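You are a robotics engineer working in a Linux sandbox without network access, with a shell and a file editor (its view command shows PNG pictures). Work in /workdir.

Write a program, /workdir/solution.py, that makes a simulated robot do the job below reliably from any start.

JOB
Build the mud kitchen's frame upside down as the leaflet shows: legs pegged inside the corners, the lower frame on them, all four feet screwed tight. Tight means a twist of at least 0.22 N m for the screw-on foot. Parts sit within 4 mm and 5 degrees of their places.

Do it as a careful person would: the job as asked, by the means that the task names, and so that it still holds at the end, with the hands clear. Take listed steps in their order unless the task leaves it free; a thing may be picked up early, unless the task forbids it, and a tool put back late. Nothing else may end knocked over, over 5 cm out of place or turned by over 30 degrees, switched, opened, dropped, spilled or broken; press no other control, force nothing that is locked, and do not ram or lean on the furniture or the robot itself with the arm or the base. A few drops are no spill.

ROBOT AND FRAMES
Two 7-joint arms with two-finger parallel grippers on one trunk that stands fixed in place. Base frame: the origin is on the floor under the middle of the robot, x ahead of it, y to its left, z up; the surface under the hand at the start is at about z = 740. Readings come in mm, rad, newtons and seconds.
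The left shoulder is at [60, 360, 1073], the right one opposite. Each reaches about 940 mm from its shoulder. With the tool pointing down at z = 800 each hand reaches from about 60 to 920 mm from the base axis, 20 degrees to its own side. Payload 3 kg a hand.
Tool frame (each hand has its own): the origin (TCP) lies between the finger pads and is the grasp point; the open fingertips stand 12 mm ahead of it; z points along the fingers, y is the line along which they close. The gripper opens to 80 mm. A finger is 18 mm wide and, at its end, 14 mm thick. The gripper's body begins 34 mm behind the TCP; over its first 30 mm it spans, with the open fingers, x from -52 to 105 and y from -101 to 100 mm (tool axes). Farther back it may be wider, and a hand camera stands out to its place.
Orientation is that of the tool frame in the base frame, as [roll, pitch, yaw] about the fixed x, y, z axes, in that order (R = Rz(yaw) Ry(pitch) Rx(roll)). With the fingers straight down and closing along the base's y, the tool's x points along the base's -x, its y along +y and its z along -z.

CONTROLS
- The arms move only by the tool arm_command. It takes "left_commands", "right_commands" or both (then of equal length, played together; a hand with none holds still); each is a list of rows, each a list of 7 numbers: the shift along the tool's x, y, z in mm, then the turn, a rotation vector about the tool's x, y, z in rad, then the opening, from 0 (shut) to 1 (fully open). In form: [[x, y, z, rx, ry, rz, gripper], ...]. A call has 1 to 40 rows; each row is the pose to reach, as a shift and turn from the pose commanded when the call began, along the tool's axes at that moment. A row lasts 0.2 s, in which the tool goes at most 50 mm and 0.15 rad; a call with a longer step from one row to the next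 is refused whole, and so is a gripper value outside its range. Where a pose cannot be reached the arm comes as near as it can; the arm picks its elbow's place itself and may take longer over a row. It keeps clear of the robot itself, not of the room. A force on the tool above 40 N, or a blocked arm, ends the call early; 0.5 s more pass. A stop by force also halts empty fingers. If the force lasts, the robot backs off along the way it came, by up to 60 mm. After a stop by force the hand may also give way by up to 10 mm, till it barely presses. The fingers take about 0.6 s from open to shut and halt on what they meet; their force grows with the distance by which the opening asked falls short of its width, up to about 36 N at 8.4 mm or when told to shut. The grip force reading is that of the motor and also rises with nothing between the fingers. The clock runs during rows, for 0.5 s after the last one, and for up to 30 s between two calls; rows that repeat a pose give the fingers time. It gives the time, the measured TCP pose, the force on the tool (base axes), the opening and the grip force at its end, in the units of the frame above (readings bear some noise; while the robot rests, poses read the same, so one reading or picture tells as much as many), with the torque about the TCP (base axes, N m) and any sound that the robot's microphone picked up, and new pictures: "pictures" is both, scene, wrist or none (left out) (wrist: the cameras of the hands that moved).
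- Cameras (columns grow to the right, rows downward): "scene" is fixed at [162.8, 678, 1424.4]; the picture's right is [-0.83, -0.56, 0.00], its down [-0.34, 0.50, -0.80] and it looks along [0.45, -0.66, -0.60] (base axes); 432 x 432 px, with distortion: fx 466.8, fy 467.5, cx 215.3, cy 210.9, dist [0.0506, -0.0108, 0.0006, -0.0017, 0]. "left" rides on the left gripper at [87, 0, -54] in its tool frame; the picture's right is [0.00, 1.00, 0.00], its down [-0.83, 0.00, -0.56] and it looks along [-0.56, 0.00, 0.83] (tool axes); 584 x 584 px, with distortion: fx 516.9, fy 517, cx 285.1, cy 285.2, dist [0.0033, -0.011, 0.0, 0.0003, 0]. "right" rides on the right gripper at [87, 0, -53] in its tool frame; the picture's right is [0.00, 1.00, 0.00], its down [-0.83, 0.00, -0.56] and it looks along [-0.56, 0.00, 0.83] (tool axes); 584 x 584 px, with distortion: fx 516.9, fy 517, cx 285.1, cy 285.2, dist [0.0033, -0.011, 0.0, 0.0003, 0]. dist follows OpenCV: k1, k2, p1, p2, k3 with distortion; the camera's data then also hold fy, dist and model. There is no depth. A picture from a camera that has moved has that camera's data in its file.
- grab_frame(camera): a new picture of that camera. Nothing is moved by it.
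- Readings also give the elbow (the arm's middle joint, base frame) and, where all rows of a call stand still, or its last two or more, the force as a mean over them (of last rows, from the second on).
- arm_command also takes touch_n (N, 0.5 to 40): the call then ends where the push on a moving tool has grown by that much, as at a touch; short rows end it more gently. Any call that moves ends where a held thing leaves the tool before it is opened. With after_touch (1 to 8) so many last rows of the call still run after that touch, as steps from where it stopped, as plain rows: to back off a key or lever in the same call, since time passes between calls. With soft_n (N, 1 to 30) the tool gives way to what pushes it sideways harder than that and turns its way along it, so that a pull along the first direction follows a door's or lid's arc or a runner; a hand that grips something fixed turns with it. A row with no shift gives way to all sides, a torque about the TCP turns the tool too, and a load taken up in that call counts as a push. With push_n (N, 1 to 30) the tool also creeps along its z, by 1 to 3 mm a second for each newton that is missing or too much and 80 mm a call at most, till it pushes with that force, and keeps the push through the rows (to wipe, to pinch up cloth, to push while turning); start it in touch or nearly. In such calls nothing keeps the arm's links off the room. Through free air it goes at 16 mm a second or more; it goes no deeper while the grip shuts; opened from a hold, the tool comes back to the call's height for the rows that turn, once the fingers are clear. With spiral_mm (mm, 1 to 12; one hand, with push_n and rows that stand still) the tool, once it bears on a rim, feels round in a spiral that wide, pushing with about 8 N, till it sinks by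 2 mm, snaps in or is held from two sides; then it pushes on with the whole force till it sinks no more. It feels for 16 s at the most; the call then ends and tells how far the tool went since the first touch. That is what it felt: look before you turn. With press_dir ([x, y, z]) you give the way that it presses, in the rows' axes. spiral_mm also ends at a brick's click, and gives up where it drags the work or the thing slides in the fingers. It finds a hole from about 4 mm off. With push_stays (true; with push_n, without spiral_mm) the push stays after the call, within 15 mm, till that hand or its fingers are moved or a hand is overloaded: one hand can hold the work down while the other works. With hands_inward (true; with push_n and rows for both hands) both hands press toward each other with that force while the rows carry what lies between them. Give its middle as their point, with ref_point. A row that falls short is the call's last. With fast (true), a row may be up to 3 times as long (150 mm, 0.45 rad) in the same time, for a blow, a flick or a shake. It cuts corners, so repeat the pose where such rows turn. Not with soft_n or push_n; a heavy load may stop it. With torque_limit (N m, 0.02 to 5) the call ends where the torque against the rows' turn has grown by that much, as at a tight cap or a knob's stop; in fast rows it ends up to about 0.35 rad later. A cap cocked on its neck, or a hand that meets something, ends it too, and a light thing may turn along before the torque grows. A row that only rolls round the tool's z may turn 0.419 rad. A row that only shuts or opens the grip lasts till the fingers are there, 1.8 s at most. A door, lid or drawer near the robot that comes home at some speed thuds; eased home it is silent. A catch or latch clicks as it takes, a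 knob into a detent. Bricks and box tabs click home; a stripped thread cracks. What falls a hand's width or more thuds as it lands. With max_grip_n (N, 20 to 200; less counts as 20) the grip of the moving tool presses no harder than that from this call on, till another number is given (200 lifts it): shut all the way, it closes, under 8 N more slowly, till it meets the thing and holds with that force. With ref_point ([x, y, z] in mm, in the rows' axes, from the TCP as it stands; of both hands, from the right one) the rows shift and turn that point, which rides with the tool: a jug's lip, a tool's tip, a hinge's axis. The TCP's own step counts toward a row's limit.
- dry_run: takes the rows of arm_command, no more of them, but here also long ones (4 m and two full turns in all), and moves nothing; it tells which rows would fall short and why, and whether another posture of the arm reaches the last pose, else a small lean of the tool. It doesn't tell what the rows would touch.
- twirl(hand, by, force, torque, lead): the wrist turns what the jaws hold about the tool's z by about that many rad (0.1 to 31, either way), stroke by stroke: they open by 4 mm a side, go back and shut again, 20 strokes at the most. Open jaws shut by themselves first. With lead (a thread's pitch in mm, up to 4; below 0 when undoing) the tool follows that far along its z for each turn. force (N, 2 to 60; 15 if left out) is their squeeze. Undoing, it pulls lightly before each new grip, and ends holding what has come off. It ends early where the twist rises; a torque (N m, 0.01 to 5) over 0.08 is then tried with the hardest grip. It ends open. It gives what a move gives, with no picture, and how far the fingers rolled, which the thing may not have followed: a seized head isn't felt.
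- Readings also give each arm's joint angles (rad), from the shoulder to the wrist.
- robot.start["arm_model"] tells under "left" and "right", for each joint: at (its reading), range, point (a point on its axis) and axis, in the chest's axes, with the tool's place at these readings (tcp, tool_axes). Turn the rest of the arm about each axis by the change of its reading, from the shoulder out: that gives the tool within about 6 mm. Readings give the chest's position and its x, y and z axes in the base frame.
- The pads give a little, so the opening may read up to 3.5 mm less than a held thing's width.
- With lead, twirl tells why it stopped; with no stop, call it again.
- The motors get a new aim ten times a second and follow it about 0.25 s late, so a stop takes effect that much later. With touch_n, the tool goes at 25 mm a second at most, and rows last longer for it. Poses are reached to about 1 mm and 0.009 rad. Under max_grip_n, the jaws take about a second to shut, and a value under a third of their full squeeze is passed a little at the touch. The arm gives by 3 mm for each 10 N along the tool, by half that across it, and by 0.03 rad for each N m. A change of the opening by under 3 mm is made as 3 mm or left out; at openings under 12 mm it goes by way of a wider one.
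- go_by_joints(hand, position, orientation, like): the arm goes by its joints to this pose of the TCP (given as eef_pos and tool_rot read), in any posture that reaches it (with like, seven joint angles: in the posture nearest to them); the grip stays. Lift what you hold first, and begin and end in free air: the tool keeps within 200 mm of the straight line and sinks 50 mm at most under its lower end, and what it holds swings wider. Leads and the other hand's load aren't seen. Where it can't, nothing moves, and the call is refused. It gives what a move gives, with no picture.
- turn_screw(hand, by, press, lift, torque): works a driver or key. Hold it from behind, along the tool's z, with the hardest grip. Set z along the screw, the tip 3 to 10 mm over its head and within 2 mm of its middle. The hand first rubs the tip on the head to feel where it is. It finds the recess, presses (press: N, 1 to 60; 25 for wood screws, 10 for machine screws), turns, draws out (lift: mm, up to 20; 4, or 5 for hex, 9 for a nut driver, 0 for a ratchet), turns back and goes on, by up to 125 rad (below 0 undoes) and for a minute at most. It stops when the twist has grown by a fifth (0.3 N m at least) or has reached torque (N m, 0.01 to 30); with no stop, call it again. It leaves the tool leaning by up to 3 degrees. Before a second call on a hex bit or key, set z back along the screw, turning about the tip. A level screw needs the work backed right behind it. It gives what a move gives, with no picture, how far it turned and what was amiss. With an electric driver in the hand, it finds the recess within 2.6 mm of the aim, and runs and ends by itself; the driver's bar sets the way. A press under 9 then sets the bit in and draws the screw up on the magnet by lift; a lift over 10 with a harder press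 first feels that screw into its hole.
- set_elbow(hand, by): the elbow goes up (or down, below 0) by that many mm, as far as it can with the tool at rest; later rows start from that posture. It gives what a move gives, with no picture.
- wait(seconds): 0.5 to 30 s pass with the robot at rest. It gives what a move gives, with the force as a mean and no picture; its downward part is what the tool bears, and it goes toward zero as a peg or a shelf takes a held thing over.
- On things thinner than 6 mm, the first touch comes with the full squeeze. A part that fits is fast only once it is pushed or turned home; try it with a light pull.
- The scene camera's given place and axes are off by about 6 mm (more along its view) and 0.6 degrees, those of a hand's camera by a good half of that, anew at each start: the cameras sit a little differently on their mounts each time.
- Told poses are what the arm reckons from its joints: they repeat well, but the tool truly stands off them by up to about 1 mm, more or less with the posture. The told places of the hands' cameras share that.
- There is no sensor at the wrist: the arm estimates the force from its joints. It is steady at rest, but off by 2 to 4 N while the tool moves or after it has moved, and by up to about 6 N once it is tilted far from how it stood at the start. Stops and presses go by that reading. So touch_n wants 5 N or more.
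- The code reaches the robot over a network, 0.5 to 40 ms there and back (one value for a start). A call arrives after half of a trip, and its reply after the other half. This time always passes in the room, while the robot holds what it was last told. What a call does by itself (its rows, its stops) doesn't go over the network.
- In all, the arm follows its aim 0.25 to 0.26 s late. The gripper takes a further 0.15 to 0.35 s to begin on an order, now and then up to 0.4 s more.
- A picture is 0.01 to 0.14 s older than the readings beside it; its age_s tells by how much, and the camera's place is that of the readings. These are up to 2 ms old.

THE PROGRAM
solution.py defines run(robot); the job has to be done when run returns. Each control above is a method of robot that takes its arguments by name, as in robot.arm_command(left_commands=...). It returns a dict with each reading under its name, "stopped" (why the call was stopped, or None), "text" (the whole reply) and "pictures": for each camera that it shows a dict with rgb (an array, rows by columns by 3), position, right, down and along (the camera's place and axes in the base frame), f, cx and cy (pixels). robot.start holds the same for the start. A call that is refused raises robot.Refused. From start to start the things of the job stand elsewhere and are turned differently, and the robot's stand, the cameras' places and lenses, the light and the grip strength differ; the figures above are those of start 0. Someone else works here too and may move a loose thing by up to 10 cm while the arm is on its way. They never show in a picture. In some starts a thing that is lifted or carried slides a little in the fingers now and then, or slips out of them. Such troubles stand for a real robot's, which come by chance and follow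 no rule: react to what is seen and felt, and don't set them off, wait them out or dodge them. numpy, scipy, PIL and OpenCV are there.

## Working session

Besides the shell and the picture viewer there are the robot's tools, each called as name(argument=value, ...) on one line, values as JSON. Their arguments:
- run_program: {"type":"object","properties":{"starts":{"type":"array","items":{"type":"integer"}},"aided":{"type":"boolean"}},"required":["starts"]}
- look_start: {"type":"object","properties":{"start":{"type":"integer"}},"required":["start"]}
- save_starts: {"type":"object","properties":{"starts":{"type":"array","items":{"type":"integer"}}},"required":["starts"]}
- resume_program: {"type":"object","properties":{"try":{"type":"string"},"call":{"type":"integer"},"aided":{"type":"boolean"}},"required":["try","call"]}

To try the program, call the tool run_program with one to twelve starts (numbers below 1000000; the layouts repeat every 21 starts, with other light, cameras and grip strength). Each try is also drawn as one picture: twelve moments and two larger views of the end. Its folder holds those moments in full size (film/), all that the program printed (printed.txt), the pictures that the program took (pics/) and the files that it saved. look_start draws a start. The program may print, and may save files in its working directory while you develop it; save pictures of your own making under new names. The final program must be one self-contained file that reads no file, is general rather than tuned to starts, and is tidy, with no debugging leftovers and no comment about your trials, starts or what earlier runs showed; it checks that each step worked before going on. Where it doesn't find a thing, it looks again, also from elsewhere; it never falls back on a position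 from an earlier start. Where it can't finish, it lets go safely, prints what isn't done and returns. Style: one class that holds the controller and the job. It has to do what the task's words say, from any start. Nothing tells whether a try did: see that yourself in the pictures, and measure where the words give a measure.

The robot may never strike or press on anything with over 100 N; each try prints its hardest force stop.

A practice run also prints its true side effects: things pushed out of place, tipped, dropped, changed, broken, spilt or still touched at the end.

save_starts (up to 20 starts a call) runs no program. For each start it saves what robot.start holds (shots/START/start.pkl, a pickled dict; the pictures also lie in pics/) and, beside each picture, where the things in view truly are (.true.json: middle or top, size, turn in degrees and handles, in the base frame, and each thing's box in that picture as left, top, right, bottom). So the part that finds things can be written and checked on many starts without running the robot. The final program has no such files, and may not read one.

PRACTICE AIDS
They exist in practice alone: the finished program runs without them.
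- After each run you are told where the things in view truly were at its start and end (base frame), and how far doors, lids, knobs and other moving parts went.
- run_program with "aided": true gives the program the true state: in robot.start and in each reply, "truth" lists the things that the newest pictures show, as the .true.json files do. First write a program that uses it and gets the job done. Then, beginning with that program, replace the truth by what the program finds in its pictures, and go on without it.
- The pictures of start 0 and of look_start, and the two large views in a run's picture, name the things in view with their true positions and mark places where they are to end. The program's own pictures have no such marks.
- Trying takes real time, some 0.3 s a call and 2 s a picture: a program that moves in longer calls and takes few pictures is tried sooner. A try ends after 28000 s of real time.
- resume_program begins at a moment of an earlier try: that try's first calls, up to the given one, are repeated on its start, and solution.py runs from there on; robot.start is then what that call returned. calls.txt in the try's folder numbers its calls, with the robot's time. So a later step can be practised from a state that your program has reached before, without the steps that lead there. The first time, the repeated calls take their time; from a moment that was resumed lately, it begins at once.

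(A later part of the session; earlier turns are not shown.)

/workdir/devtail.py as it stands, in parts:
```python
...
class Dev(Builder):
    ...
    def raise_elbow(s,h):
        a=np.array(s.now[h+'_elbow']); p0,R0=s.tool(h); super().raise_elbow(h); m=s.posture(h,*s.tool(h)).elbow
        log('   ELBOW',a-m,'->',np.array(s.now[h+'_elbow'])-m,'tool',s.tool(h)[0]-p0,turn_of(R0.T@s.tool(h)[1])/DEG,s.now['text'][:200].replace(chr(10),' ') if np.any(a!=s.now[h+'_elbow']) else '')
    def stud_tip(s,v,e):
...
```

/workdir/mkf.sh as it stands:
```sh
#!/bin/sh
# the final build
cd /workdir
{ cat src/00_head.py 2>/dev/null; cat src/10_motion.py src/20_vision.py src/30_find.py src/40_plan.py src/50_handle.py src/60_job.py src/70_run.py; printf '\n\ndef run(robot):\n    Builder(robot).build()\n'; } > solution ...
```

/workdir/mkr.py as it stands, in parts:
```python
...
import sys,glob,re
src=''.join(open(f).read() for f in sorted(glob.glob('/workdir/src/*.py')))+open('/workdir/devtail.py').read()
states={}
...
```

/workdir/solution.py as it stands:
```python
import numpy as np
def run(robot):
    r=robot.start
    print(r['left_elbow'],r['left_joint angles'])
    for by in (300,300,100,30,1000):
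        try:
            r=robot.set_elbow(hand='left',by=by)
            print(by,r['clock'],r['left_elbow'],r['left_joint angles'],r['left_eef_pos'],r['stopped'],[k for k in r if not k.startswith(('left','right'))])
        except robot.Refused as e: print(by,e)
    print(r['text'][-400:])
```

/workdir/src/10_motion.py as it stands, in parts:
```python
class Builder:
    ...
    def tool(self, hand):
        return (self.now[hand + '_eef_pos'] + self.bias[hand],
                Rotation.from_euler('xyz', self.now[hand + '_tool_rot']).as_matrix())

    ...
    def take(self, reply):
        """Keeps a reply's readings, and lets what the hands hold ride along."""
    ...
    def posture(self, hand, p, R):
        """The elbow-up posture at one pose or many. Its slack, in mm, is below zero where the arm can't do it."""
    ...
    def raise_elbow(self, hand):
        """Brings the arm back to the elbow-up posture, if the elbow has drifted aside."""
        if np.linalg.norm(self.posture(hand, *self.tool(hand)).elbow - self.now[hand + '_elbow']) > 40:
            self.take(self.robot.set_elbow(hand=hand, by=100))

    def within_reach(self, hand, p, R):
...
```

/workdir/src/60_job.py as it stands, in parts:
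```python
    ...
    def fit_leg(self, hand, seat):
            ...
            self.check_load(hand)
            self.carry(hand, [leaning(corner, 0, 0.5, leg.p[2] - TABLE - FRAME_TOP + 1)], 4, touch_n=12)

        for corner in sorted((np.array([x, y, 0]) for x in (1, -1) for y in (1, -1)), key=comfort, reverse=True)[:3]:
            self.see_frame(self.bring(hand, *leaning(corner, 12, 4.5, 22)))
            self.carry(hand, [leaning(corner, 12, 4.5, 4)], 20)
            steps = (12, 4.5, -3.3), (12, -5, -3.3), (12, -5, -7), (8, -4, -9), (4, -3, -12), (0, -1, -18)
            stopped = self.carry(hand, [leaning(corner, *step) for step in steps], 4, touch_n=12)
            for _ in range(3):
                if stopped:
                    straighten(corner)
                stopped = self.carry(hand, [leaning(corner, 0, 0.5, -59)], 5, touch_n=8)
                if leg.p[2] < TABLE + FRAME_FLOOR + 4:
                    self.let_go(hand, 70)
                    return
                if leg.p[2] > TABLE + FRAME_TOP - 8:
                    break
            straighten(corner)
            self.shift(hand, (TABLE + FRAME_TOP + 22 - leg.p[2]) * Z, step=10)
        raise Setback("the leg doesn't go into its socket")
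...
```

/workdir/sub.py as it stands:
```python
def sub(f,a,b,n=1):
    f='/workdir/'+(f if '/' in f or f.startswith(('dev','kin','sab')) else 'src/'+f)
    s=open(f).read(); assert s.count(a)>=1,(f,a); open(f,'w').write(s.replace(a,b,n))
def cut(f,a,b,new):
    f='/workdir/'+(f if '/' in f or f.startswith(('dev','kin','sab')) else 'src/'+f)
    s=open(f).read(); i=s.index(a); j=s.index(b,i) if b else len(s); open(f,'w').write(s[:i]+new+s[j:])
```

```bash
cd /workdir && python3 - <<'E'
from sub import sub
sub('10_motion.py',"""        if np.linalg.norm(self.posture(hand, *self.tool(hand)).elbow - self.now[hand + '_elbow']) > 40:
            self.take(self.robot.set_elbow(hand=hand, by=100))
""","""        for _ in range(3):
            if np.linalg.norm(self.posture(hand, *self.tool(hand)).elbow - self.now[hand + '_elbow']) > 40:
                self.take(self.robot.set_elbow(hand=hand, by=200))
""")
sub('devtail.py',""",s.now['text'][:200].replace(chr(10),' ') if np.any(a!=s.now[h+'_elbow']) else '')""",")")
E
grep -n "STOP" runs/044_start73/log.txt | grep -v "changed by as much\|twist at" | cut -c1-330; echo; grep -h "STOP" runs/044_*/log.txt runs/040_*/log.txt| grep -v "changed by as much\|twist at" | cut -c1-50,120-330 | head -30
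```

```text
152: #92 158s put_down<put_down l n8 p[449.7, 358.6, 755.2] F[-2.3, -0.6, 1.1] w33.0 q[-0.1  0.4  0.1  2.7 -0.3  0.1  0.1] {'touch_n': 10}  STOP row 8 (left hand): F passed its limit at 40 N (the readings are from after the stop); the commanded pose is no 
218: #134 213s pick<pick r n3 p[744.5, -145.7, 940.1] F[0.2, 0.2, 1.1] w19.7 q[ 0.2  0.7  0.1  1.5 -0.1  1.   0.2]   STOP row 3 (right hand): the held thing left the tool; the commanded pose is now the measured one 
318: #196 321s pick<pick r n3 p[719.3, -511.4, 940.1] F[0.5, 0.4, 1.4] w6.6 q[-0.3  0.5  0.1  1.7 -0.   0.9 -0.5]   STOP row 3 (right hand): the held thing left the tool; the commanded pose is now the measured one 

 #92 158s put_down<put_down l n8 p[449.7, 358.6, 7{'touch_n': 10}  STOP row 8 (left hand): F passed its limit at 40 N (the readings are from after the stop); the commanded pose is no 
 #134 213s pick<pick r n3 p[744.5, -145.7, 940.1] ow 3 (right hand): the held thing left the tool; the commanded pose is now the measured one 
 #196 321s pick<pick r n3 p[719.3, -511.4, 940.1] w 3 (right hand): the held thing left the tool; the commanded pose is now the measured one 
 #120 207s pick<pick l n3 p[820.5, 95.9, 936.5] F[row 3 (left hand): the held thing left the tool; the commanded pose is now the measured one 
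 #191 340s go<bring l n26 p[734.5, 178.4, 887.1] Fw 8 (left hand): the held thing left the tool; the commanded pose is now the measured one SOUND [('heard', 'thud')]
 #495 779s pick<pick r n3 p[516.7, -404.2, 787.5]  row 3 (right hand): the held thing left the tool; the commanded pose is now the measured one 
 #624 992s pick<pick l n3 p[640.2, 231.7, 770.8] F_n': 12}  STOP row 3 (left hand): the arm was blocked (forearm on something outside); the commanded pose is now the measured  
 #665 1049s pick<pick l n3 p[640.9, 231.7, 767.7] h_n': 12}  STOP row 3 (left hand): the arm was blocked (forearm on something outside); the commanded pose is now the measured  
 #706 1110s pick<pick l n2 p[639.8, 231.5, 765.8] h_n': 12}  STOP row 2 (left hand): the arm was blocked (forearm on something outside); the commanded pose is now the measured  
 #107 176s pick<pick l n3 p[749.1, 358.3, 936.5] Fw 3 (left hand): the held thing left the tool; the commanded pose is now the measured one 
 #274 427s go<bring l n12 p[525.7, 141.0, 976.0] F 7 (left hand): the held thing left the tool; the commanded pose is now the measured one SOUND [('heard', 'thud, thud')]
 #623 981s pick<pick r n3 p[621.1, -401.8, 762.9] n': 12}  STOP row 3 (right hand): the arm was blocked (forearm on something outside); the commanded pose is now the measured 
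 #630 969s free_hands<build r n11 p[699.6, -404.2,]   STOP row 9 (right hand): F passed its limit at 59 N (the readings are from after the stop); the commanded pose is n 
 #188 303s carry<fit_peg r n6 p[515.5, -275.1, 786ch_n': 6}  STOP row 5 (right hand): the held thing left the tool; the commanded pose is now the measured one 
 #375 557s go<bring l n17 p[591.7, 309.9, 980.2] Fw 7 (left hand): the held thing left the tool; the commanded pose is now the measured one 
 #242 388s pick<pick l n3 p[541.8, 367.2, 939.9] Frow 3 (left hand): the held thing left the tool; the commanded pose is now the measured one 
 #286 441s go<bring r n24 p[564.5, -440.0, 962.7] ow 5 (right hand): the held thing left the tool; the commanded pose is now the measured one 
 #637 932s free_hands<build r n12 p[823.3, -274.7,  STOP row 10 (right hand): F passed its limit at 59 N (the readings are from after the stop); the commanded pose is  
```

```bash
cd /workdir && for f in $(grep -l "limit at 59" runs/040_*/log.txt); do echo $f; grep -B12 -A4 "limit at 59" $f | cut -c1-200; done
```

```text
runs/040_start59/log.txt
 #620 948s roll<wind_back r n1 p[775.6, -147.4, 981.8] F[-1.4, 1.3, -11.7] w32.5 q[ 0.3  0.8  0.   1.2  0.   1.3 -3.5]    
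 #621 948s carry<catches r n1 p[775.9, -148.9, 972.6] F[0.5, -1.3, -9.3] w32.6 q[ 0.3  0.8  0.   1.2 -0.   1.2 -3.5]    
 #622 950s carry<catches r n6 p[776.7, -147.9, 969.0] F[-0.2, -1.6, -10.0] w32.5 q[ 0.3  0.8  0.   1.2  0.   1.2 -3.5] {'touch_n': 5}  STOP row 5 (right hand): F changed by as much as was asked; the c
 #623 951s catches<<genexpr> r n1 p[776.8, -147.7, 968.4] F[-0.5, -1.5, -9.3] w32.5 q[ 0.3  0.8  0.   1.2 -0.   1.2 -3.5]    
 #624 954s roll<catches r n13 p[776.2, -146.9, 967.3] F[-1.0, 0.8, -10.6] w32.3 q[ 0.8  0.9 -0.8  1.2  0.7  1.3  1.5]    
 #625 956s catches<<genexpr> r n4 p[775.1, -145.8, 975.0] F[-3.7, 3.5, -14.1] w32.3 q[ 0.8  0.9 -0.8  1.2  0.7  1.3  1.5]    
 #626 959s roll<wind_back r n13 p[776.0, -146.6, 975.0] F[-2.4, 1.8, -12.0] w32.3 q[ 0.3  0.8 -0.   1.2  0.   1.2 -3.2]    
 #627 960s fit_foot<fit_next r n3 p[776.4, -147.2, 994.8] F[-2.6, 2.8, -12.7] w32.5 q[ 0.3  0.8 -0.   1.1  0.   1.3 -3.2]    
SETBACK 627 the foot doesn't catch on its stud fit_next>fit_foot
STATE 627
 #628 961s free_hands<build r n5 p[775.9, -146.8, 1029.8] F[-2.2, 1.9, -13.6] w32.6 q[ 0.3  0.7 -0.   1.1  0.   1.4 -3.2]    
 #629 967s free_hands<build r n23 p[709.8, -352.3, 1030.7] F[-2.4, 1.5, -12.3] w32.3 q[ 0.5  0.4 -0.6  1.8  0.2  1.  -0.8]    
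 #630 969s free_hands<build r n11 p[699.6, -404.2, 954.2] F[-1.7, 0.8, -1.3] w33.3 q[ 0.5  0.5 -0.6  1.9  0.4  0.9 -0.3]   STOP row 9 (right hand): F passed its limit at 59 N (the readings are from af
 #631 970s free_hands<build r n40 p[699.7, -404.3, 956.8] F[-0.8, 0.9, -3.1] w33.3 q[ 0.5  0.4 -0.6  1.9  0.4  0.9 -0.3] {'touch_n': 8}  STOP row 3 (right hand): F changed by as much as was asked; the
 #632 972s set_jaws<draw_off r n1 p[699.9, -404.2, 956.9] F[-1.1, 0.8, -1.8] w50.3 q[ 0.5  0.4 -0.6  1.9  0.4  0.9 -0.3]    
 #633 973s draw_off<let_go r n3 p[696.2, -402.8, 1008.8] F[-1.5, 0.4, -2.8] w50.3 q[ 0.5  0.4 -0.7  1.8  0.3  1.  -0.2]    
 #634 975s go_home<survey r n10 p[400.9, -600.4, 1200.9] F[-2.0, 1.4, -2.7] w50.3 q[ 0.3 -0.6 -0.7  2.2 -0.4  1.5 -0.8]    
runs/040_start65/log.txt
 #627 912s roll<wind_back r n1 p[750.0, -52.8, 978.1] F[4.6, -1.6, -9.8] w32.3 q[ 0.   0.9  0.6  1.2 -0.5  1.3 -3.5]    
 #628 912s carry<catches r n2 p[750.1, -53.3, 968.9] F[3.7, -2.3, -6.3] w32.3 q[ 0.   0.9  0.6  1.2 -0.5  1.3 -3.5]    
 #629 914s carry<catches r n6 p[750.6, -52.3, 968.9] F[2.1, -1.4, -7.6] w32.3 q[ 0.   0.9  0.6  1.2 -0.5  1.3 -3.5] {'touch_n': 5}  STOP row 4 (right hand): F changed by as much as was asked; the comm
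 #630 914s catches<<genexpr> r n1 p[749.7, -52.7, 968.5] F[3.0, -1.3, -7.2] w32.3 q[ 0.   0.9  0.6  1.2 -0.5  1.3 -3.5]    
 #631 918s roll<catches r n13 p[749.4, -51.5, 967.6] F[3.4, -1.4, -6.7] w32.3 q[ 0.5  0.8 -0.2  1.2  0.2  1.2  1.5]    
 #632 919s catches<<genexpr> r n4 p[749.4, -51.3, 974.5] F[1.0, -1.5, -10.7] w32.3 q[ 0.5  0.8 -0.2  1.2  0.2  1.2  1.5]    
 #633 922s roll<wind_back r n13 p[749.2, -53.1, 974.2] F[2.4, -1.6, -9.4] w32.3 q[ 0.   0.9  0.6  1.1 -0.5  1.3 -3.2]    
 #634 923s fit_foot<fit_next r n3 p[749.2, -51.5, 994.1] F[-0.7, 1.8, -13.9] w32.3 q[ 0.1  0.8  0.6  1.1 -0.5  1.3 -3.2]    
SETBACK 634 the foot doesn't catch on its stud fit_next>fit_foot
STATE 634
 #635 925s free_hands<build r n5 p[749.1, -51.4, 1030.0] F[0.4, 0.0, -12.9] w32.6 q[ 0.1  0.8  0.6  1.  -0.4  1.4 -3.2]    
 #636 930s free_hands<build r n22 p[802.3, -219.1, 1030.9] F[-0.7, -0.5, -10.4] w32.1 q[ 0.1  0.7  0.2  1.1 -0.1  1.3 -0.8]    
 #637 932s free_hands<build r n12 p[823.3, -274.7, 961.4] F[2.3, 2.0, 3.3] w31.5 q[ 0.1  0.8  0.   1.1 -0.   1.2 -0.1]   STOP row 10 (right hand): F passed its limit at 59 N (the readings are from aft
 #638 933s free_hands<build r n40 p[823.5, -275.2, 964.1] F[2.3, 1.1, 1.1] w31.5 q[ 0.1  0.8  0.   1.1 -0.   1.2 -0.1] {'touch_n': 8}  STOP row 3 (right hand): F changed by as much as was asked; the c
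 #639 935s set_jaws<draw_off r n1 p[823.5, -275.4, 967.7] F[1.4, -1.8, 3.2] w50.4 q[ 0.1  0.8  0.   1.1 -0.   1.2 -0.1]    
 #640 936s draw_off<let_go r n3 p[820.5, -275.4, 1007.6] F[2.4, -0.7, -10.9] w50.6 q[ 0.1  0.8  0.   1.1 -0.   1.3 -0.1]    
 #641 940s go_home<survey r n14 p[400.2, -603.0, 1203.5] F[0.0, -0.1, -1.6] w50.4 q[-0.3 -0.5 -0.3  2.2 -0.1  1.4 -1. ]    SOUND [('heard', 'thud')]
```

```bash
cd /workdir && ./mkf.sh && awk 'length>120' solution.py | wc -l && python3 -c "import solution" && grep -n "print(\|open(\|pickle\|truth\|#" solution.py && cp solution.py bak/final_048.py
```

```text
0
346:    # ---------------------------------------------------------------- readings and plain moves
415:    # ---------------------------------------------------------------- reach and room
561:    # ---------------------------------------------------------------- pictures and edge fitting
748:    # ---------------------------------------------------------------- finding things by colour
1094:    # ---------------------------------------------------------------- choosing grasps and places
1463:    # ---------------------------------------------------------------- looking, taking and putting down
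1710:    # ---------------------------------------------------------------- fitting the parts
1976:    # ---------------------------------------------------------------- the job
2041:                print(f'setback: {setback}')
2057:        print('not done: ' + ', '.join(left) if left else 'done')
```

run_program(starts=[20,86,87,88,89,90,91,92,93,94,95,96])

```text
start 20: the program ran to its end; ended at 578 s after 378 calls; force stops 0; side effects: none; picture: runs/048_start20/film.png
truly, at the start (base frame, mm): upturned top frame middle [619.0, -43.0, 773.0], turned -110.0 degrees; pine leg middle [721.0, 259.0, 839.0], turned 109.0 degrees; red locking peg middle [479.0, 276.0, 751.0], turned -26.0 degrees; pine leg middle [621.0, -367.0, 839.0], turned -86.0 degrees; red locking peg middle [476.0, -362.0, 751.0], turned 20.0 degrees; pine leg middle [703.0, -291.0, 839.0], turned -71.0 degrees; red locking peg middle [548.0, -353.0, 751.0], turned -8.0 degrees; pine leg middle [918.0, 105.0, 839.0], turned -150.0 degrees; red locking peg middle [533.0, 231.0, 751.0], turned -11.0 degrees; long lower rail middle [614.0, 450.0, 749.0], turned 155.0 degrees; short lower rail middle [654.0, 320.0, 749.0], turned -5.0 degrees; long lower rail middle [592.0, -571.0, 749.0], turned 12.0 degrees; short lower rail middle [612.0, -454.0, 749.0], turned 3.0 degrees; screw-on foot middle [843.0, 205.0, 750.0], turned -55.0 degrees; screw-on foot middle [836.0, -202.0, 750.0], turned -110.0 degrees; screw-on foot middle [801.0, -326.0, 750.0], turned -128.0 degrees
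truly, at the end (base frame, mm): upturned top frame middle [619.0, -43.0, 773.0], turned -110.0 degrees; pine leg middle [588.0, 127.0, 849.0], turned 70.0 degrees; red locking peg middle [479.0, 276.0, 751.0], turned -26.0 degrees; pine leg middle [651.0, -212.0, 849.0], turned -110.0 degrees; red locking peg middle [476.0, -362.0, 751.0], turned 20.0 degrees; pine leg middle [485.0, -151.0, 849.0], turned -110.0 degrees; red locking peg middle [548.0, -353.0, 751.0], turned -8.0 degrees; pine leg middle [918.0, 105.0, 839.0], turned -150.0 degrees; red locking peg middle [533.0, 231.0, 751.0], turned -11.0 degrees; long lower rail middle [614.0, 450.0, 749.0], turned 155.0 degrees; short lower rail middle [654.0, 320.0, 749.0], turned -5.0 degrees; long lower rail middle [592.0, -571.0, 749.0], turned 12.0 degrees; short lower rail middle [612.0, -454.0, 749.0], turned 3.0 degrees; screw-on foot middle [812.0, 271.0, 750.0], turned -86.0 degrees; screw-on foot middle [781.0, -630.0, 750.0], turned -110.0 degrees; screw-on foot middle [809.0, -390.0, 750.0], turned -128.0 degrees
setback: the leg isn't between the fingers as it should be
setback: no leg can be taken
setback: no leg can be taken
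setback: no leg can be taken
setback: no leg can be taken
setback: no leg can be taken
setback: no leg can be taken
not done: 1 of 4 for 'leg', 4 of 4 for 'peg', 2 of 2 for 'long rail', 2 of 2 for 'short rail', 4 of 4 for 'foot'

start 86: the program ran to its end; ended at 1244 s after 770 calls; force stops 0; side effects: none; picture: runs/048_start86/film.png
truly, at the start (base frame, mm): upturned top frame middle [630.0, 76.0, 773.0], turned 171.0 degrees; pine leg middle [655.0, 365.0, 839.0], turned -15.0 degrees; red locking peg middle [459.0, 305.0, 751.0], turned -17.0 degrees; pine leg middle [462.0, -109.0, 839.0], turned 154.0 degrees; red locking peg middle [449.0, -258.0, 751.0], turned -10.0 degrees; pine leg middle [520.0, -136.0, 839.0], turned 134.0 degrees; red locking peg middle [607.0, -245.0, 751.0], turned -40.0 degrees; pine leg middle [781.0, 315.0, 839.0], turned -150.0 degrees; red locking peg middle [526.0, 310.0, 751.0], turned -8.0 degrees; long lower rail middle [671.0, 522.0, 749.0], turned 6.0 degrees; short lower rail middle [544.0, 437.0, 749.0], turned 8.0 degrees; long lower rail middle [643.0, -479.0, 749.0], turned -27.0 degrees; short lower rail middle [594.0, -344.0, 749.0], turned -6.0 degrees; screw-on foot middle [600.0, 282.0, 750.0], turned -153.0 degrees; screw-on foot middle [610.0, -158.0, 750.0], turned 178.0 degrees; screw-on foot middle [800.0, -115.0, 750.0], turned 101.0 degrees
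truly, at the end (base frame, mm): upturned top frame middle [622.0, 56.0, 773.0], turned 109.0 degrees; pine leg middle [490.0, 168.0, 850.0], turned -73.0 degrees; red locking peg middle [483.0, 184.0, 780.0], turned -170.0 degrees; pine leg middle [587.0, -113.0, 849.0], turned 107.0 degrees; red locking peg middle [593.0, -130.0, 780.0], turned -169.0 degrees; pine leg middle [754.0, -56.0, 849.0], turned 109.0 degrees; red locking peg middle [760.0, -72.0, 780.0], turned 29.0 degrees; pine leg middle [657.0, 226.0, 850.0], turned 107.0 degrees; red locking peg middle [651.0, 243.0, 780.0], turned 28.0 degrees; long lower rail middle [705.0, 86.0, 929.0], turned 109.0 degrees; short lower rail middle [573.0, 197.0, 929.0], turned 19.0 degrees; long lower rail middle [538.0, 28.0, 929.0], turned 109.0 degrees; short lower rail middle [670.0, -83.0, 929.0], turned 19.0 degrees; screw-on foot middle [754.0, -56.0, 948.0], turned -97.0 degrees; screw-on foot middle [656.0, 226.0, 948.0], turned -104.0 degrees
setback: the frame isn't between the fingers as it should be
done

start 87: the program ran to its end; ended at 1281 s after 787 calls; force stops 0; side effects: none; picture: runs/048_start87/film.png
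truly, at the start (base frame, mm): upturned top frame middle [667.0, -97.0, 773.0], turned -139.0 degrees; pine leg middle [943.0, 193.0, 839.0], turned -121.0 degrees; red locking peg middle [460.0, 191.0, 751.0], turned -8.0 degrees; pine leg middle [675.0, -410.0, 839.0], turned 164.0 degrees; red locking peg middle [461.0, -414.0, 751.0], turned -30.0 degrees; pine leg middle [523.0, -541.0, 839.0], turned 28.0 degrees; red locking peg middle [545.0, -369.0, 751.0], turned 9.0 degrees; pine leg middle [805.0, 165.0, 839.0], turned -108.0 degrees; red locking peg middle [519.0, 189.0, 751.0], turned 2.0 degrees; long lower rail middle [625.0, 327.0, 749.0], turned -1.0 degrees; short lower rail middle [601.0, 272.0, 749.0], turned 2.0 degrees; long lower rail middle [691.0, -641.0, 749.0], turned 171.0 degrees; short lower rail middle [608.0, -463.0, 749.0], turned 0.0 degrees; screw-on foot middle [815.0, 264.0, 750.0], turned 16.0 degrees; screw-on foot middle [889.0, -349.0, 750.0], turned 176.0 degrees; screw-on foot middle [764.0, -535.0, 750.0], turned -131.0 degrees
truly, at the end (base frame, mm): upturned top frame middle [602.0, -43.0, 773.0], turned -79.0 degrees; pine leg middle [486.0, 85.0, 850.0], turned -81.0 degrees; red locking peg middle [483.0, 103.0, 780.0], turned 18.0 degrees; pine leg middle [717.0, -171.0, 850.0], turned -80.0 degrees; red locking peg middle [548.0, -224.0, 780.0], turned -177.0 degrees; pine leg middle [544.0, -206.0, 850.0], turned 99.0 degrees; red locking peg middle [721.0, -189.0, 780.0], turned 20.0 degrees; pine leg middle [660.0, 120.0, 850.0], turned -81.0 degrees; red locking peg middle [657.0, 137.0, 780.0], turned 20.0 degrees; long lower rail middle [689.0, -25.0, 929.0], turned -79.0 degrees; short lower rail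 middle [573.0, 103.0, 929.0], turned 11.0 degrees; long lower rail middle [515.0, -59.0, 929.0], turned -79.0 degrees; short lower rail middle [631.0, -188.0, 929.0], turned 11.0 degrees; screw-on foot middle [659.0, 120.0, 948.0], turned 81.0 degrees; screw-on foot middle [717.0, -172.0, 948.0], turned -88.0 degrees; screw-on foot middle [544.0, -206.0, 948.0], turned 37.0 degrees
setback: the leg isn't between the fingers as it should be
setback: the leg isn't between the fingers as it should be
done

start 88: the program ran to its end; ended at 1134 s after 701 calls; force stops 0; side effects: none; picture: runs/048_start88/film.png
truly, at the start (base frame, mm): upturned top frame middle [563.0, -59.0, 773.0], turned -179.0 degrees; pine leg middle [530.0, 508.0, 839.0], turned 82.0 degrees; red locking peg middle [433.0, 229.0, 751.0], turned -21.0 degrees; pine leg middle [798.0, -117.0, 839.0], turned -15.0 degrees; red locking peg middle [423.0, -267.0, 751.0], turned -34.0 degrees; pine leg middle [725.0, -321.0, 839.0], turned -155.0 degrees; red locking peg middle [510.0, -247.0, 751.0], turned -20.0 degrees; pine leg middle [527.0, 365.0, 839.0], turned -141.0 degrees; red locking peg middle [504.0, 274.0, 751.0], turned -16.0 degrees; long lower rail middle [650.0, 465.0, 749.0], turned -87.0 degrees; short lower rail middle [697.0, 172.0, 749.0], turned 35.0 degrees; long lower rail middle [603.0, -514.0, 749.0], turned 147.0 degrees; short lower rail middle [519.0, -378.0, 749.0], turned 0.0 degrees; screw-on foot middle [495.0, 194.0, 750.0], turned 18.0 degrees; screw-on foot middle [726.0, -250.0, 750.0], turned -27.0 degrees; screw-on foot middle [624.0, -276.0, 750.0], turned -174.0 degrees
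truly, at the end (base frame, mm): upturned top frame middle [679.0, 43.0, 773.0], turned -100.0 degrees; pine leg middle [618.0, 205.0, 850.0], turned 79.0 degrees; red locking peg middle [622.0, 222.0, 780.0], turned -1.0 degrees; pine leg middle [740.0, -118.0, 850.0], turned 78.0 degrees; red locking peg middle [563.0, -105.0, 780.0], turned -1.0 degrees; pine leg middle [566.0, -87.0, 850.0], turned -102.0 degrees; red locking peg middle [738.0, -136.0, 780.0], turned 162.0 degrees; pine leg middle [792.0, 174.0, 849.0], turned 78.0 degrees; red locking peg middle [796.0, 192.0, 780.0], turned -1.0 degrees; long lower rail middle [592.0, 59.0, 929.0], turned -100.0 degrees; short lower rail middle [705.0, 189.0, 929.0], turned 170.0 degrees; long lower rail middle [766.0, 27.0, 929.0], turned -100.0 degrees; short lower rail middle [654.0, -104.0, 929.0], turned -10.0 degrees; screw-on foot middle [792.0, 174.0, 948.0], turned 83.0 degrees; screw-on foot middle [740.0, -119.0, 948.0], turned 160.0 degrees; screw-on foot middle [566.0, -88.0, 949.0], turned 4.0 degrees
done

start 89: the program ran to its end; ended at 1120 s after 685 calls; force stops 0; side effects: none; picture: runs/048_start89/film.png
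truly, at the start (base frame, mm): upturned top frame middle [616.0, 4.0, 773.0], turned 74.0 degrees; pine leg middle [833.0, 133.0, 839.0], turned 92.0 degrees; red locking peg middle [460.0, 293.0, 751.0], turned -11.0 degrees; pine leg middle [693.0, -303.0, 839.0], turned 42.0 degrees; red locking peg middle [476.0, -285.0, 751.0], turned -46.0 degrees; pine leg middle [822.0, -305.0, 839.0], turned -89.0 degrees; red locking peg middle [557.0, -277.0, 751.0], turned -32.0 degrees; pine leg middle [859.0, 64.0, 839.0], turned 141.0 degrees; red locking peg middle [546.0, 275.0, 751.0], turned -34.0 degrees; long lower rail middle [773.0, 452.0, 749.0], turned 1.0 degrees; short lower rail middle [540.0, 387.0, 749.0], turned -6.0 degrees; long lower rail middle [612.0, -446.0, 749.0], turned 175.0 degrees; short lower rail middle [563.0, -379.0, 749.0], turned -3.0 degrees; screw-on foot middle [855.0, 274.0, 750.0], turned 101.0 degrees; screw-on foot middle [818.0, -155.0, 750.0], turned -172.0 degrees; screw-on foot middle [838.0, -95.0, 750.0], turned 170.0 degrees
truly, at the end (base frame, mm): upturned top frame middle [615.0, 4.0, 773.0], turned 74.0 degrees; pine leg middle [569.0, 170.0, 850.0], turned -107.0 degrees; red locking peg middle [574.0, 188.0, 780.0], turned 156.0 degrees; pine leg middle [490.0, -115.0, 850.0], turned 72.0 degrees; red locking peg middle [485.0, -132.0, 780.0], turned -6.0 degrees; pine leg middle [660.0, -163.0, 849.0], turned -107.0 degrees; red locking peg middle [656.0, -180.0, 780.0], turned 156.0 degrees; pine leg middle [740.0, 123.0, 850.0], turned 73.0 degrees; red locking peg middle [745.0, 140.0, 780.0], turned -7.0 degrees; long lower rail middle [529.0, 28.0, 929.0], turned -106.0 degrees; short lower rail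 middle [654.0, 146.0, 929.0], turned -15.0 degrees; long lower rail middle [700.0, -20.0, 929.0], turned 75.0 degrees; short lower rail middle [576.0, -139.0, 929.0], turned -16.0 degrees; screw-on foot middle [740.0, 123.0, 948.0], turned 172.0 degrees; screw-on foot middle [490.0, -115.0, 948.0], turned 48.0 degrees; screw-on foot middle [660.0, -163.0, 948.0], turned 66.0 degrees
done

start 90: the program ran to its end; ended at 1094 s after 654 calls; force stops 0; side effects: none; picture: runs/048_start90/film.png
truly, at the start (base frame, mm): upturned top frame middle [655.0, 35.0, 773.0], turned 76.0 degrees; pine leg middle [868.0, 204.0, 839.0], turned -38.0 degrees; red locking peg middle [505.0, 335.0, 751.0], turned -19.0 degrees; pine leg middle [890.0, -161.0, 839.0], turned -77.0 degrees; red locking peg middle [533.0, -234.0, 751.0], turned -29.0 degrees; pine leg middle [680.0, -409.0, 839.0], turned -165.0 degrees; red locking peg middle [655.0, -248.0, 751.0], turned -18.0 degrees; pine leg middle [691.0, 349.0, 839.0], turned -96.0 degrees; red locking peg middle [569.0, 338.0, 751.0], turned -25.0 degrees; long lower rail middle [710.0, 526.0, 749.0], turned -12.0 degrees; short lower rail middle [598.0, 419.0, 749.0], turned -2.0 degrees; long lower rail middle [829.0, -389.0, 749.0], turned -75.0 degrees; short lower rail middle [610.0, -337.0, 749.0], turned -5.0 degrees; screw-on foot middle [764.0, 303.0, 750.0], turned -76.0 degrees; screw-on foot middle [859.0, 41.0, 750.0], turned -83.0 degrees; screw-on foot middle [720.0, -239.0, 750.0], turned 61.0 degrees
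truly, at the end (base frame, mm): upturned top frame middle [599.0, -6.0, 773.0], turned 90.0 degrees; pine leg middle [688.0, 142.0, 850.0], turned -93.0 degrees; red locking peg middle [512.0, 161.0, 780.0], turned 9.0 degrees; pine leg middle [687.0, -155.0, 850.0], turned -92.0 degrees; red locking peg middle [510.0, -173.0, 780.0], turned 172.0 degrees; pine leg middle [510.0, -154.0, 850.0], turned -92.0 degrees; red locking peg middle [687.0, -173.0, 780.0], turned 9.0 degrees; pine leg middle [511.0, 143.0, 850.0], turned -92.0 degrees; red locking peg middle [688.0, 161.0, 780.0], turned 10.0 degrees; long lower rail middle [511.0, -5.0, 929.0], turned -90.0 degrees; short lower rail middle [599.0, 142.0, 929.0], turned -1.0 degrees; long lower rail middle [687.0, -8.0, 929.0], turned 90.0 degrees; short lower rail middle [598.0, -154.0, 929.0], turned -1.0 degrees; screw-on foot middle [510.0, -154.0, 948.0], turned -79.0 degrees; screw-on foot middle [511.0, 143.0, 948.0], turned 60.0 degrees; screw-on foot middle [687.0, -155.0, 948.0], turned -83.0 degrees
done

start 91: the program ran to its end; ended at 1181 s after 726 calls; force stops 0; side effects: none; picture: runs/048_start91/film.png
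truly, at the start (base frame, mm): upturned top frame middle [615.0, 69.0, 773.0], turned 10.0 degrees; pine leg middle [569.0, 313.0, 839.0], turned -43.0 degrees; red locking peg middle [393.0, 309.0, 751.0], turned -17.0 degrees; pine leg middle [747.0, -135.0, 839.0], turned -1.0 degrees; red locking peg middle [550.0, -214.0, 751.0], turned -20.0 degrees; pine leg middle [611.0, -162.0, 839.0], turned -148.0 degrees; red locking peg middle [437.0, -254.0, 751.0], turned 11.0 degrees; pine leg middle [655.0, 292.0, 839.0], turned 3.0 degrees; red locking peg middle [441.0, 294.0, 751.0], turned -21.0 degrees; long lower rail middle [608.0, 565.0, 749.0], turned 1.0 degrees; short lower rail middle [516.0, 449.0, 749.0], turned 0.0 degrees; long lower rail middle [580.0, -485.0, 749.0], turned 29.0 degrees; short lower rail middle [588.0, -343.0, 749.0], turned 9.0 degrees; screw-on foot middle [788.0, 309.0, 750.0], turned 62.0 degrees; screw-on foot middle [851.0, -179.0, 750.0], turned 90.0 degrees; screw-on foot middle [459.0, -142.0, 750.0], turned 77.0 degrees
truly, at the end (base frame, mm): upturned top frame middle [661.0, -3.0, 773.0], turned 101.0 degrees; pine leg middle [547.0, 127.0, 850.0], turned -82.0 degrees; red locking peg middle [544.0, 144.0, 780.0], turned -178.0 degrees; pine leg middle [776.0, -133.0, 849.0], turned 99.0 degrees; red locking peg middle [779.0, -150.0, 780.0], turned -178.0 degrees; pine leg middle [602.0, -165.0, 849.0], turned -82.0 degrees; red locking peg middle [605.0, -183.0, 780.0], turned 19.0 degrees; pine leg middle [721.0, 159.0, 850.0], turned 98.0 degrees; red locking peg middle [718.0, 177.0, 780.0], turned 19.0 degrees; long lower rail middle [748.0, 14.0, 929.0], turned -79.0 degrees; short lower rail middle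 [634.0, 144.0, 929.0], turned 11.0 degrees; long lower rail middle [574.0, -18.0, 929.0], turned 101.0 degrees; short lower rail middle [688.0, -149.0, 929.0], turned 11.0 degrees; screw-on foot middle [721.0, 159.0, 948.0], turned 126.0 degrees; screw-on foot middle [776.0, -133.0, 948.0], turned -72.0 degrees; screw-on foot middle [601.0, -165.0, 948.0], turned -160.0 degrees
done

start 92: the program ran to its end; ended at 1200 s after 747 calls; force stops 0; side effects: none; picture: runs/048_start92/film.png
truly, at the start (base frame, mm): upturned top frame middle [634.0, 13.0, 773.0], turned -86.0 degrees; pine leg middle [772.0, 344.0, 839.0], turned -129.0 degrees; red locking peg middle [454.0, 268.0, 751.0], turned -9.0 degrees; pine leg middle [762.0, -336.0, 839.0], turned 59.0 degrees; red locking peg middle [471.0, -272.0, 751.0], turned -24.0 degrees; pine leg middle [633.0, -283.0, 839.0], turned 38.0 degrees; red locking peg middle [576.0, -238.0, 751.0], turned -23.0 degrees; pine leg middle [643.0, 247.0, 839.0], turned -76.0 degrees; red locking peg middle [519.0, 266.0, 751.0], turned 1.0 degrees; long lower rail middle [674.0, 461.0, 749.0], turned -174.0 degrees; short lower rail middle [546.0, 378.0, 749.0], turned -8.0 degrees; long lower rail middle [685.0, -431.0, 749.0], turned 4.0 degrees; short lower rail middle [557.0, -368.0, 749.0], turned -4.0 degrees; screw-on foot middle [769.0, 270.0, 750.0], turned 68.0 degrees; screw-on foot middle [793.0, -267.0, 750.0], turned -166.0 degrees; screw-on foot middle [657.0, -534.0, 750.0], turned -56.0 degrees
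truly, at the end (base frame, mm): upturned top frame middle [600.0, 1.0, 773.0], turned -100.0 degrees; pine leg middle [713.0, 132.0, 850.0], turned 79.0 degrees; red locking peg middle [542.0, 180.0, 780.0], turned -2.0 degrees; pine leg middle [662.0, -161.0, 849.0], turned 79.0 degrees; red locking peg middle [485.0, -148.0, 780.0], turned -1.0 degrees; pine leg middle [488.0, -130.0, 849.0], turned 78.0 degrees; red locking peg middle [659.0, -178.0, 780.0], turned 161.0 degrees; pine leg middle [538.0, 162.0, 850.0], turned -102.0 degrees; red locking peg middle [716.0, 149.0, 780.0], turned -1.0 degrees; long lower rail middle [513.0, 17.0, 929.0], turned -100.0 degrees; short lower rail middle [626.0, 147.0, 929.0], turned -10.0 degrees; long lower rail middle [688.0, -13.0, 929.0], turned -100.0 degrees; short lower rail middle [575.0, -145.0, 929.0], turned -10.0 degrees; screw-on foot middle [713.0, 132.0, 948.0], turned 141.0 degrees; screw-on foot middle [662.0, -161.0, 948.0], turned 45.0 degrees; screw-on foot middle [488.0, -130.0, 948.0], turned 133.0 degrees
setback: the peg isn't between the fingers as it should be
done

start 93: the program ran to its end; ended at 1127 s after 716 calls; force stops 0; side effects: none; picture: runs/048_start93/film.png
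truly, at the start (base frame, mm): upturned top frame middle [569.0, -3.0, 773.0], turned -91.0 degrees; pine leg middle [835.0, 255.0, 839.0], turned 59.0 degrees; red locking peg middle [422.0, 313.0, 751.0], turned -39.0 degrees; pine leg middle [728.0, 1.0, 839.0], turned 141.0 degrees; red locking peg middle [414.0, -252.0, 751.0], turned -27.0 degrees; pine leg middle [618.0, -526.0, 839.0], turned 179.0 degrees; red locking peg middle [491.0, -245.0, 751.0], turned 16.0 degrees; pine leg middle [626.0, 248.0, 839.0], turned -109.0 degrees; red locking peg middle [489.0, 261.0, 751.0], turned -15.0 degrees; long lower rail middle [687.0, 389.0, 749.0], turned -18.0 degrees; short lower rail middle [537.0, 501.0, 749.0], turned 178.0 degrees; long lower rail middle [706.0, -441.0, 749.0], turned 4.0 degrees; short lower rail middle [496.0, -364.0, 749.0], turned -5.0 degrees; screw-on foot middle [765.0, 258.0, 750.0], turned 90.0 degrees; screw-on foot middle [407.0, -142.0, 750.0], turned 108.0 degrees; screw-on foot middle [720.0, -240.0, 750.0], turned 40.0 degrees
truly, at the end (base frame, mm): upturned top frame middle [572.0, -3.0, 773.0], turned -91.0 degrees; pine leg middle [662.0, 145.0, 850.0], turned 87.0 degrees; red locking peg middle [485.0, 165.0, 780.0], turned 9.0 degrees; pine leg middle [659.0, -152.0, 850.0], turned 88.0 degrees; red locking peg middle [481.0, -168.0, 780.0], turned 8.0 degrees; pine leg middle [481.0, -149.0, 850.0], turned -92.0 degrees; red locking peg middle [658.0, -170.0, 780.0], turned 169.0 degrees; pine leg middle [485.0, 147.0, 850.0], turned -93.0 degrees; red locking peg middle [661.0, 163.0, 780.0], turned 171.0 degrees; long lower rail middle [484.0, -2.0, 929.0], turned -91.0 degrees; short lower rail middle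 [573.0, 146.0, 929.0], turned 179.0 degrees; long lower rail middle [659.0, -5.0, 929.0], turned -91.0 degrees; short lower rail middle [570.0, -151.0, 929.0], turned -1.0 degrees; screw-on foot middle [662.0, 145.0, 948.0], turned 106.0 degrees; screw-on foot middle [482.0, -149.0, 948.0], turned 25.0 degrees; screw-on foot middle [659.0, -152.0, 948.0], turned -128.0 degrees
done

start 94: the program ran to its end; ended at 1266 s after 753 calls; force stops 0; side effects: none; picture: runs/048_start94/film.png
truly, at the start (base frame, mm): upturned top frame middle [575.0, -150.0, 773.0], turned -90.0 degrees; pine leg middle [704.0, 68.0, 839.0], turned -159.0 degrees; red locking peg middle [433.0, 106.0, 751.0], turned -25.0 degrees; pine leg middle [766.0, -347.0, 839.0], turned -162.0 degrees; red locking peg middle [405.0, -416.0, 751.0], turned 0.0 degrees; pine leg middle [744.0, -146.0, 839.0], turned 101.0 degrees; red locking peg middle [589.0, -405.0, 751.0], turned 16.0 degrees; pine leg middle [559.0, 370.0, 839.0], turned -85.0 degrees; red locking peg middle [497.0, 174.0, 751.0], turned -2.0 degrees; long lower rail middle [721.0, 297.0, 749.0], turned -104.0 degrees; short lower rail middle [517.0, 278.0, 749.0], turned 11.0 degrees; long lower rail middle [641.0, -658.0, 749.0], turned 152.0 degrees; short lower rail middle [514.0, -519.0, 749.0], turned -8.0 degrees; screw-on foot middle [418.0, 17.0, 750.0], turned -2.0 degrees; screw-on foot middle [861.0, -496.0, 750.0], turned 109.0 degrees; screw-on foot middle [774.0, -289.0, 750.0], turned 61.0 degrees
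truly, at the end (base frame, mm): upturned top frame middle [574.0, -146.0, 773.0], turned -90.0 degrees; pine leg middle [663.0, 1.0, 849.0], turned -92.0 degrees; pine leg middle [484.0, -294.0, 850.0], turned -93.0 degrees; red locking peg middle [485.0, -312.0, 780.0], turned 171.0 degrees; pine leg middle [661.0, -296.0, 850.0], turned 87.0 degrees; red locking peg middle [662.0, -314.0, 780.0], turned 171.0 degrees; pine leg middle [487.0, 3.0, 850.0], turned -92.0 degrees; long lower rail middle [662.0, -148.0, 929.0], turned 90.0 degrees; long lower rail middle [485.0, -146.0, 929.0], turned -90.0 degrees; short lower rail middle [573.0, -295.0, 929.0], turned 0.0 degrees; screw-on foot middle [661.0, -296.0, 948.0], turned -55.0 degrees; screw-on foot middle [484.0, -295.0, 948.0], turned -156.0 degrees
setback: the foot isn't between the fingers as it should be
done

start 95: the program ran to its end; ended at 1233 s after 738 calls; force stops 0; side effects: none; picture: runs/048_start95/film.png
truly, at the start (base frame, mm): upturned top frame middle [580.0, -71.0, 773.0], turned -95.0 degrees; pine leg middle [565.0, 192.0, 839.0], turned 50.0 degrees; red locking peg middle [431.0, 203.0, 751.0], turned -17.0 degrees; pine leg middle [817.0, -51.0, 839.0], turned -178.0 degrees; red locking peg middle [417.0, -352.0, 751.0], turned -24.0 degrees; pine leg middle [709.0, -307.0, 839.0], turned 112.0 degrees; red locking peg middle [487.0, -364.0, 751.0], turned -26.0 degrees; pine leg middle [802.0, 71.0, 839.0], turned 168.0 degrees; red locking peg middle [507.0, 278.0, 751.0], turned 6.0 degrees; long lower rail middle [565.0, 371.0, 749.0], turned -1.0 degrees; short lower rail middle [833.0, 219.0, 749.0], turned 25.0 degrees; long lower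 rail middle [534.0, -508.0, 749.0], turned -6.0 degrees; short lower rail middle [613.0, -442.0, 749.0], turned -2.0 degrees; screw-on foot middle [667.0, 477.0, 750.0], turned -84.0 degrees; screw-on foot middle [763.0, -511.0, 750.0], turned 78.0 degrees; screw-on foot middle [764.0, -304.0, 750.0], turned 78.0 degrees
truly, at the end (base frame, mm): upturned top frame middle [579.0, -70.0, 773.0], turned -95.0 degrees; pine leg middle [503.0, 85.0, 849.0], turned 83.0 degrees; red locking peg middle [505.0, 103.0, 780.0], turned 4.0 degrees; pine leg middle [654.0, -226.0, 849.0], turned -97.0 degrees; red locking peg middle [477.0, -229.0, 780.0], turned 167.0 degrees; pine leg middle [478.0, -211.0, 850.0], turned 83.0 degrees; red locking peg middle [653.0, -244.0, 780.0], turned 166.0 degrees; red locking peg middle [682.0, 88.0, 780.0], turned 4.0 degrees; long lower rail middle [667.0, -77.0, 929.0], turned 85.0 degrees; short lower rail middle [566.0, -218.0, 929.0], turned -4.0 degrees; screw-on foot middle [654.0, -226.0, 948.0], turned -113.0 degrees
setback: the leg isn't between the fingers as it should be
setback: the leg isn't between the fingers as it should be
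done

start 96: the program ran to its end; ended at 1524 s after 938 calls; force stops 0; side effects: none; picture: runs/048_start96/film.png
truly, at the start (base frame, mm): upturned top frame middle [595.0, -13.0, 773.0], turned -66.0 degrees; pine leg middle [777.0, 368.0, 839.0], turned -143.0 degrees; red locking peg middle [484.0, 270.0, 751.0], turned -28.0 degrees; pine leg middle [832.0, 13.0, 839.0], turned -19.0 degrees; red locking peg middle [445.0, -299.0, 751.0], turned -12.0 degrees; pine leg middle [870.0, -300.0, 839.0], turned -105.0 degrees; red locking peg middle [548.0, -293.0, 751.0], turned -12.0 degrees; pine leg middle [799.0, 299.0, 839.0], turned 169.0 degrees; red locking peg middle [573.0, 275.0, 751.0], turned -7.0 degrees; long lower rail middle [598.0, 471.0, 749.0], turned 10.0 degrees; short lower rail middle [581.0, 373.0, 749.0], turned -11.0 degrees; long lower rail middle [823.0, -523.0, 749.0], turned -160.0 degrees; short lower rail middle [638.0, -377.0, 749.0], turned -5.0 degrees; screw-on foot middle [829.0, 72.0, 750.0], turned 89.0 degrees; screw-on foot middle [651.0, -301.0, 750.0], turned -127.0 degrees; screw-on foot middle [823.0, -409.0, 750.0], turned 37.0 degrees
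truly, at the end (base frame, mm): upturned top frame middle [600.0, -8.0, 773.0], turned -91.0 degrees; pine leg middle [515.0, 143.0, 850.0], turned 87.0 degrees; red locking peg middle [516.0, 161.0, 780.0], turned 8.0 degrees; pine leg middle [508.0, -154.0, 850.0], turned -93.0 degrees; red locking peg middle [507.0, -172.0, 780.0], turned 8.0 degrees; pine leg middle [685.0, -158.0, 850.0], turned -93.0 degrees; red locking peg middle [684.0, -176.0, 780.0], turned 8.0 degrees; pine leg middle [692.0, 138.0, 850.0], turned -94.0 degrees; red locking peg middle [693.0, 156.0, 780.0], turned -2.0 degrees; long lower rail middle [512.0, -5.0, 929.0], turned 89.0 degrees; short lower rail middle [603.0, 141.0, 929.0], turned -2.0 degrees; long lower rail middle [689.0, -9.0, 929.0], turned -91.0 degrees; short lower rail middle [596.0, -156.0, 929.0], turned 179.0 degrees; screw-on foot middle [692.0, 138.0, 948.0], turned 164.0 degrees; screw-on foot middle [685.0, -158.0, 948.0], turned -165.0 degrees
setback: the leg isn't between the fingers as it should be
setback: the peg isn't between the fingers as it should be
setback: the fingers met something on the way to the long rail
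setback: the long rail isn't between the fingers as it should be
done
```

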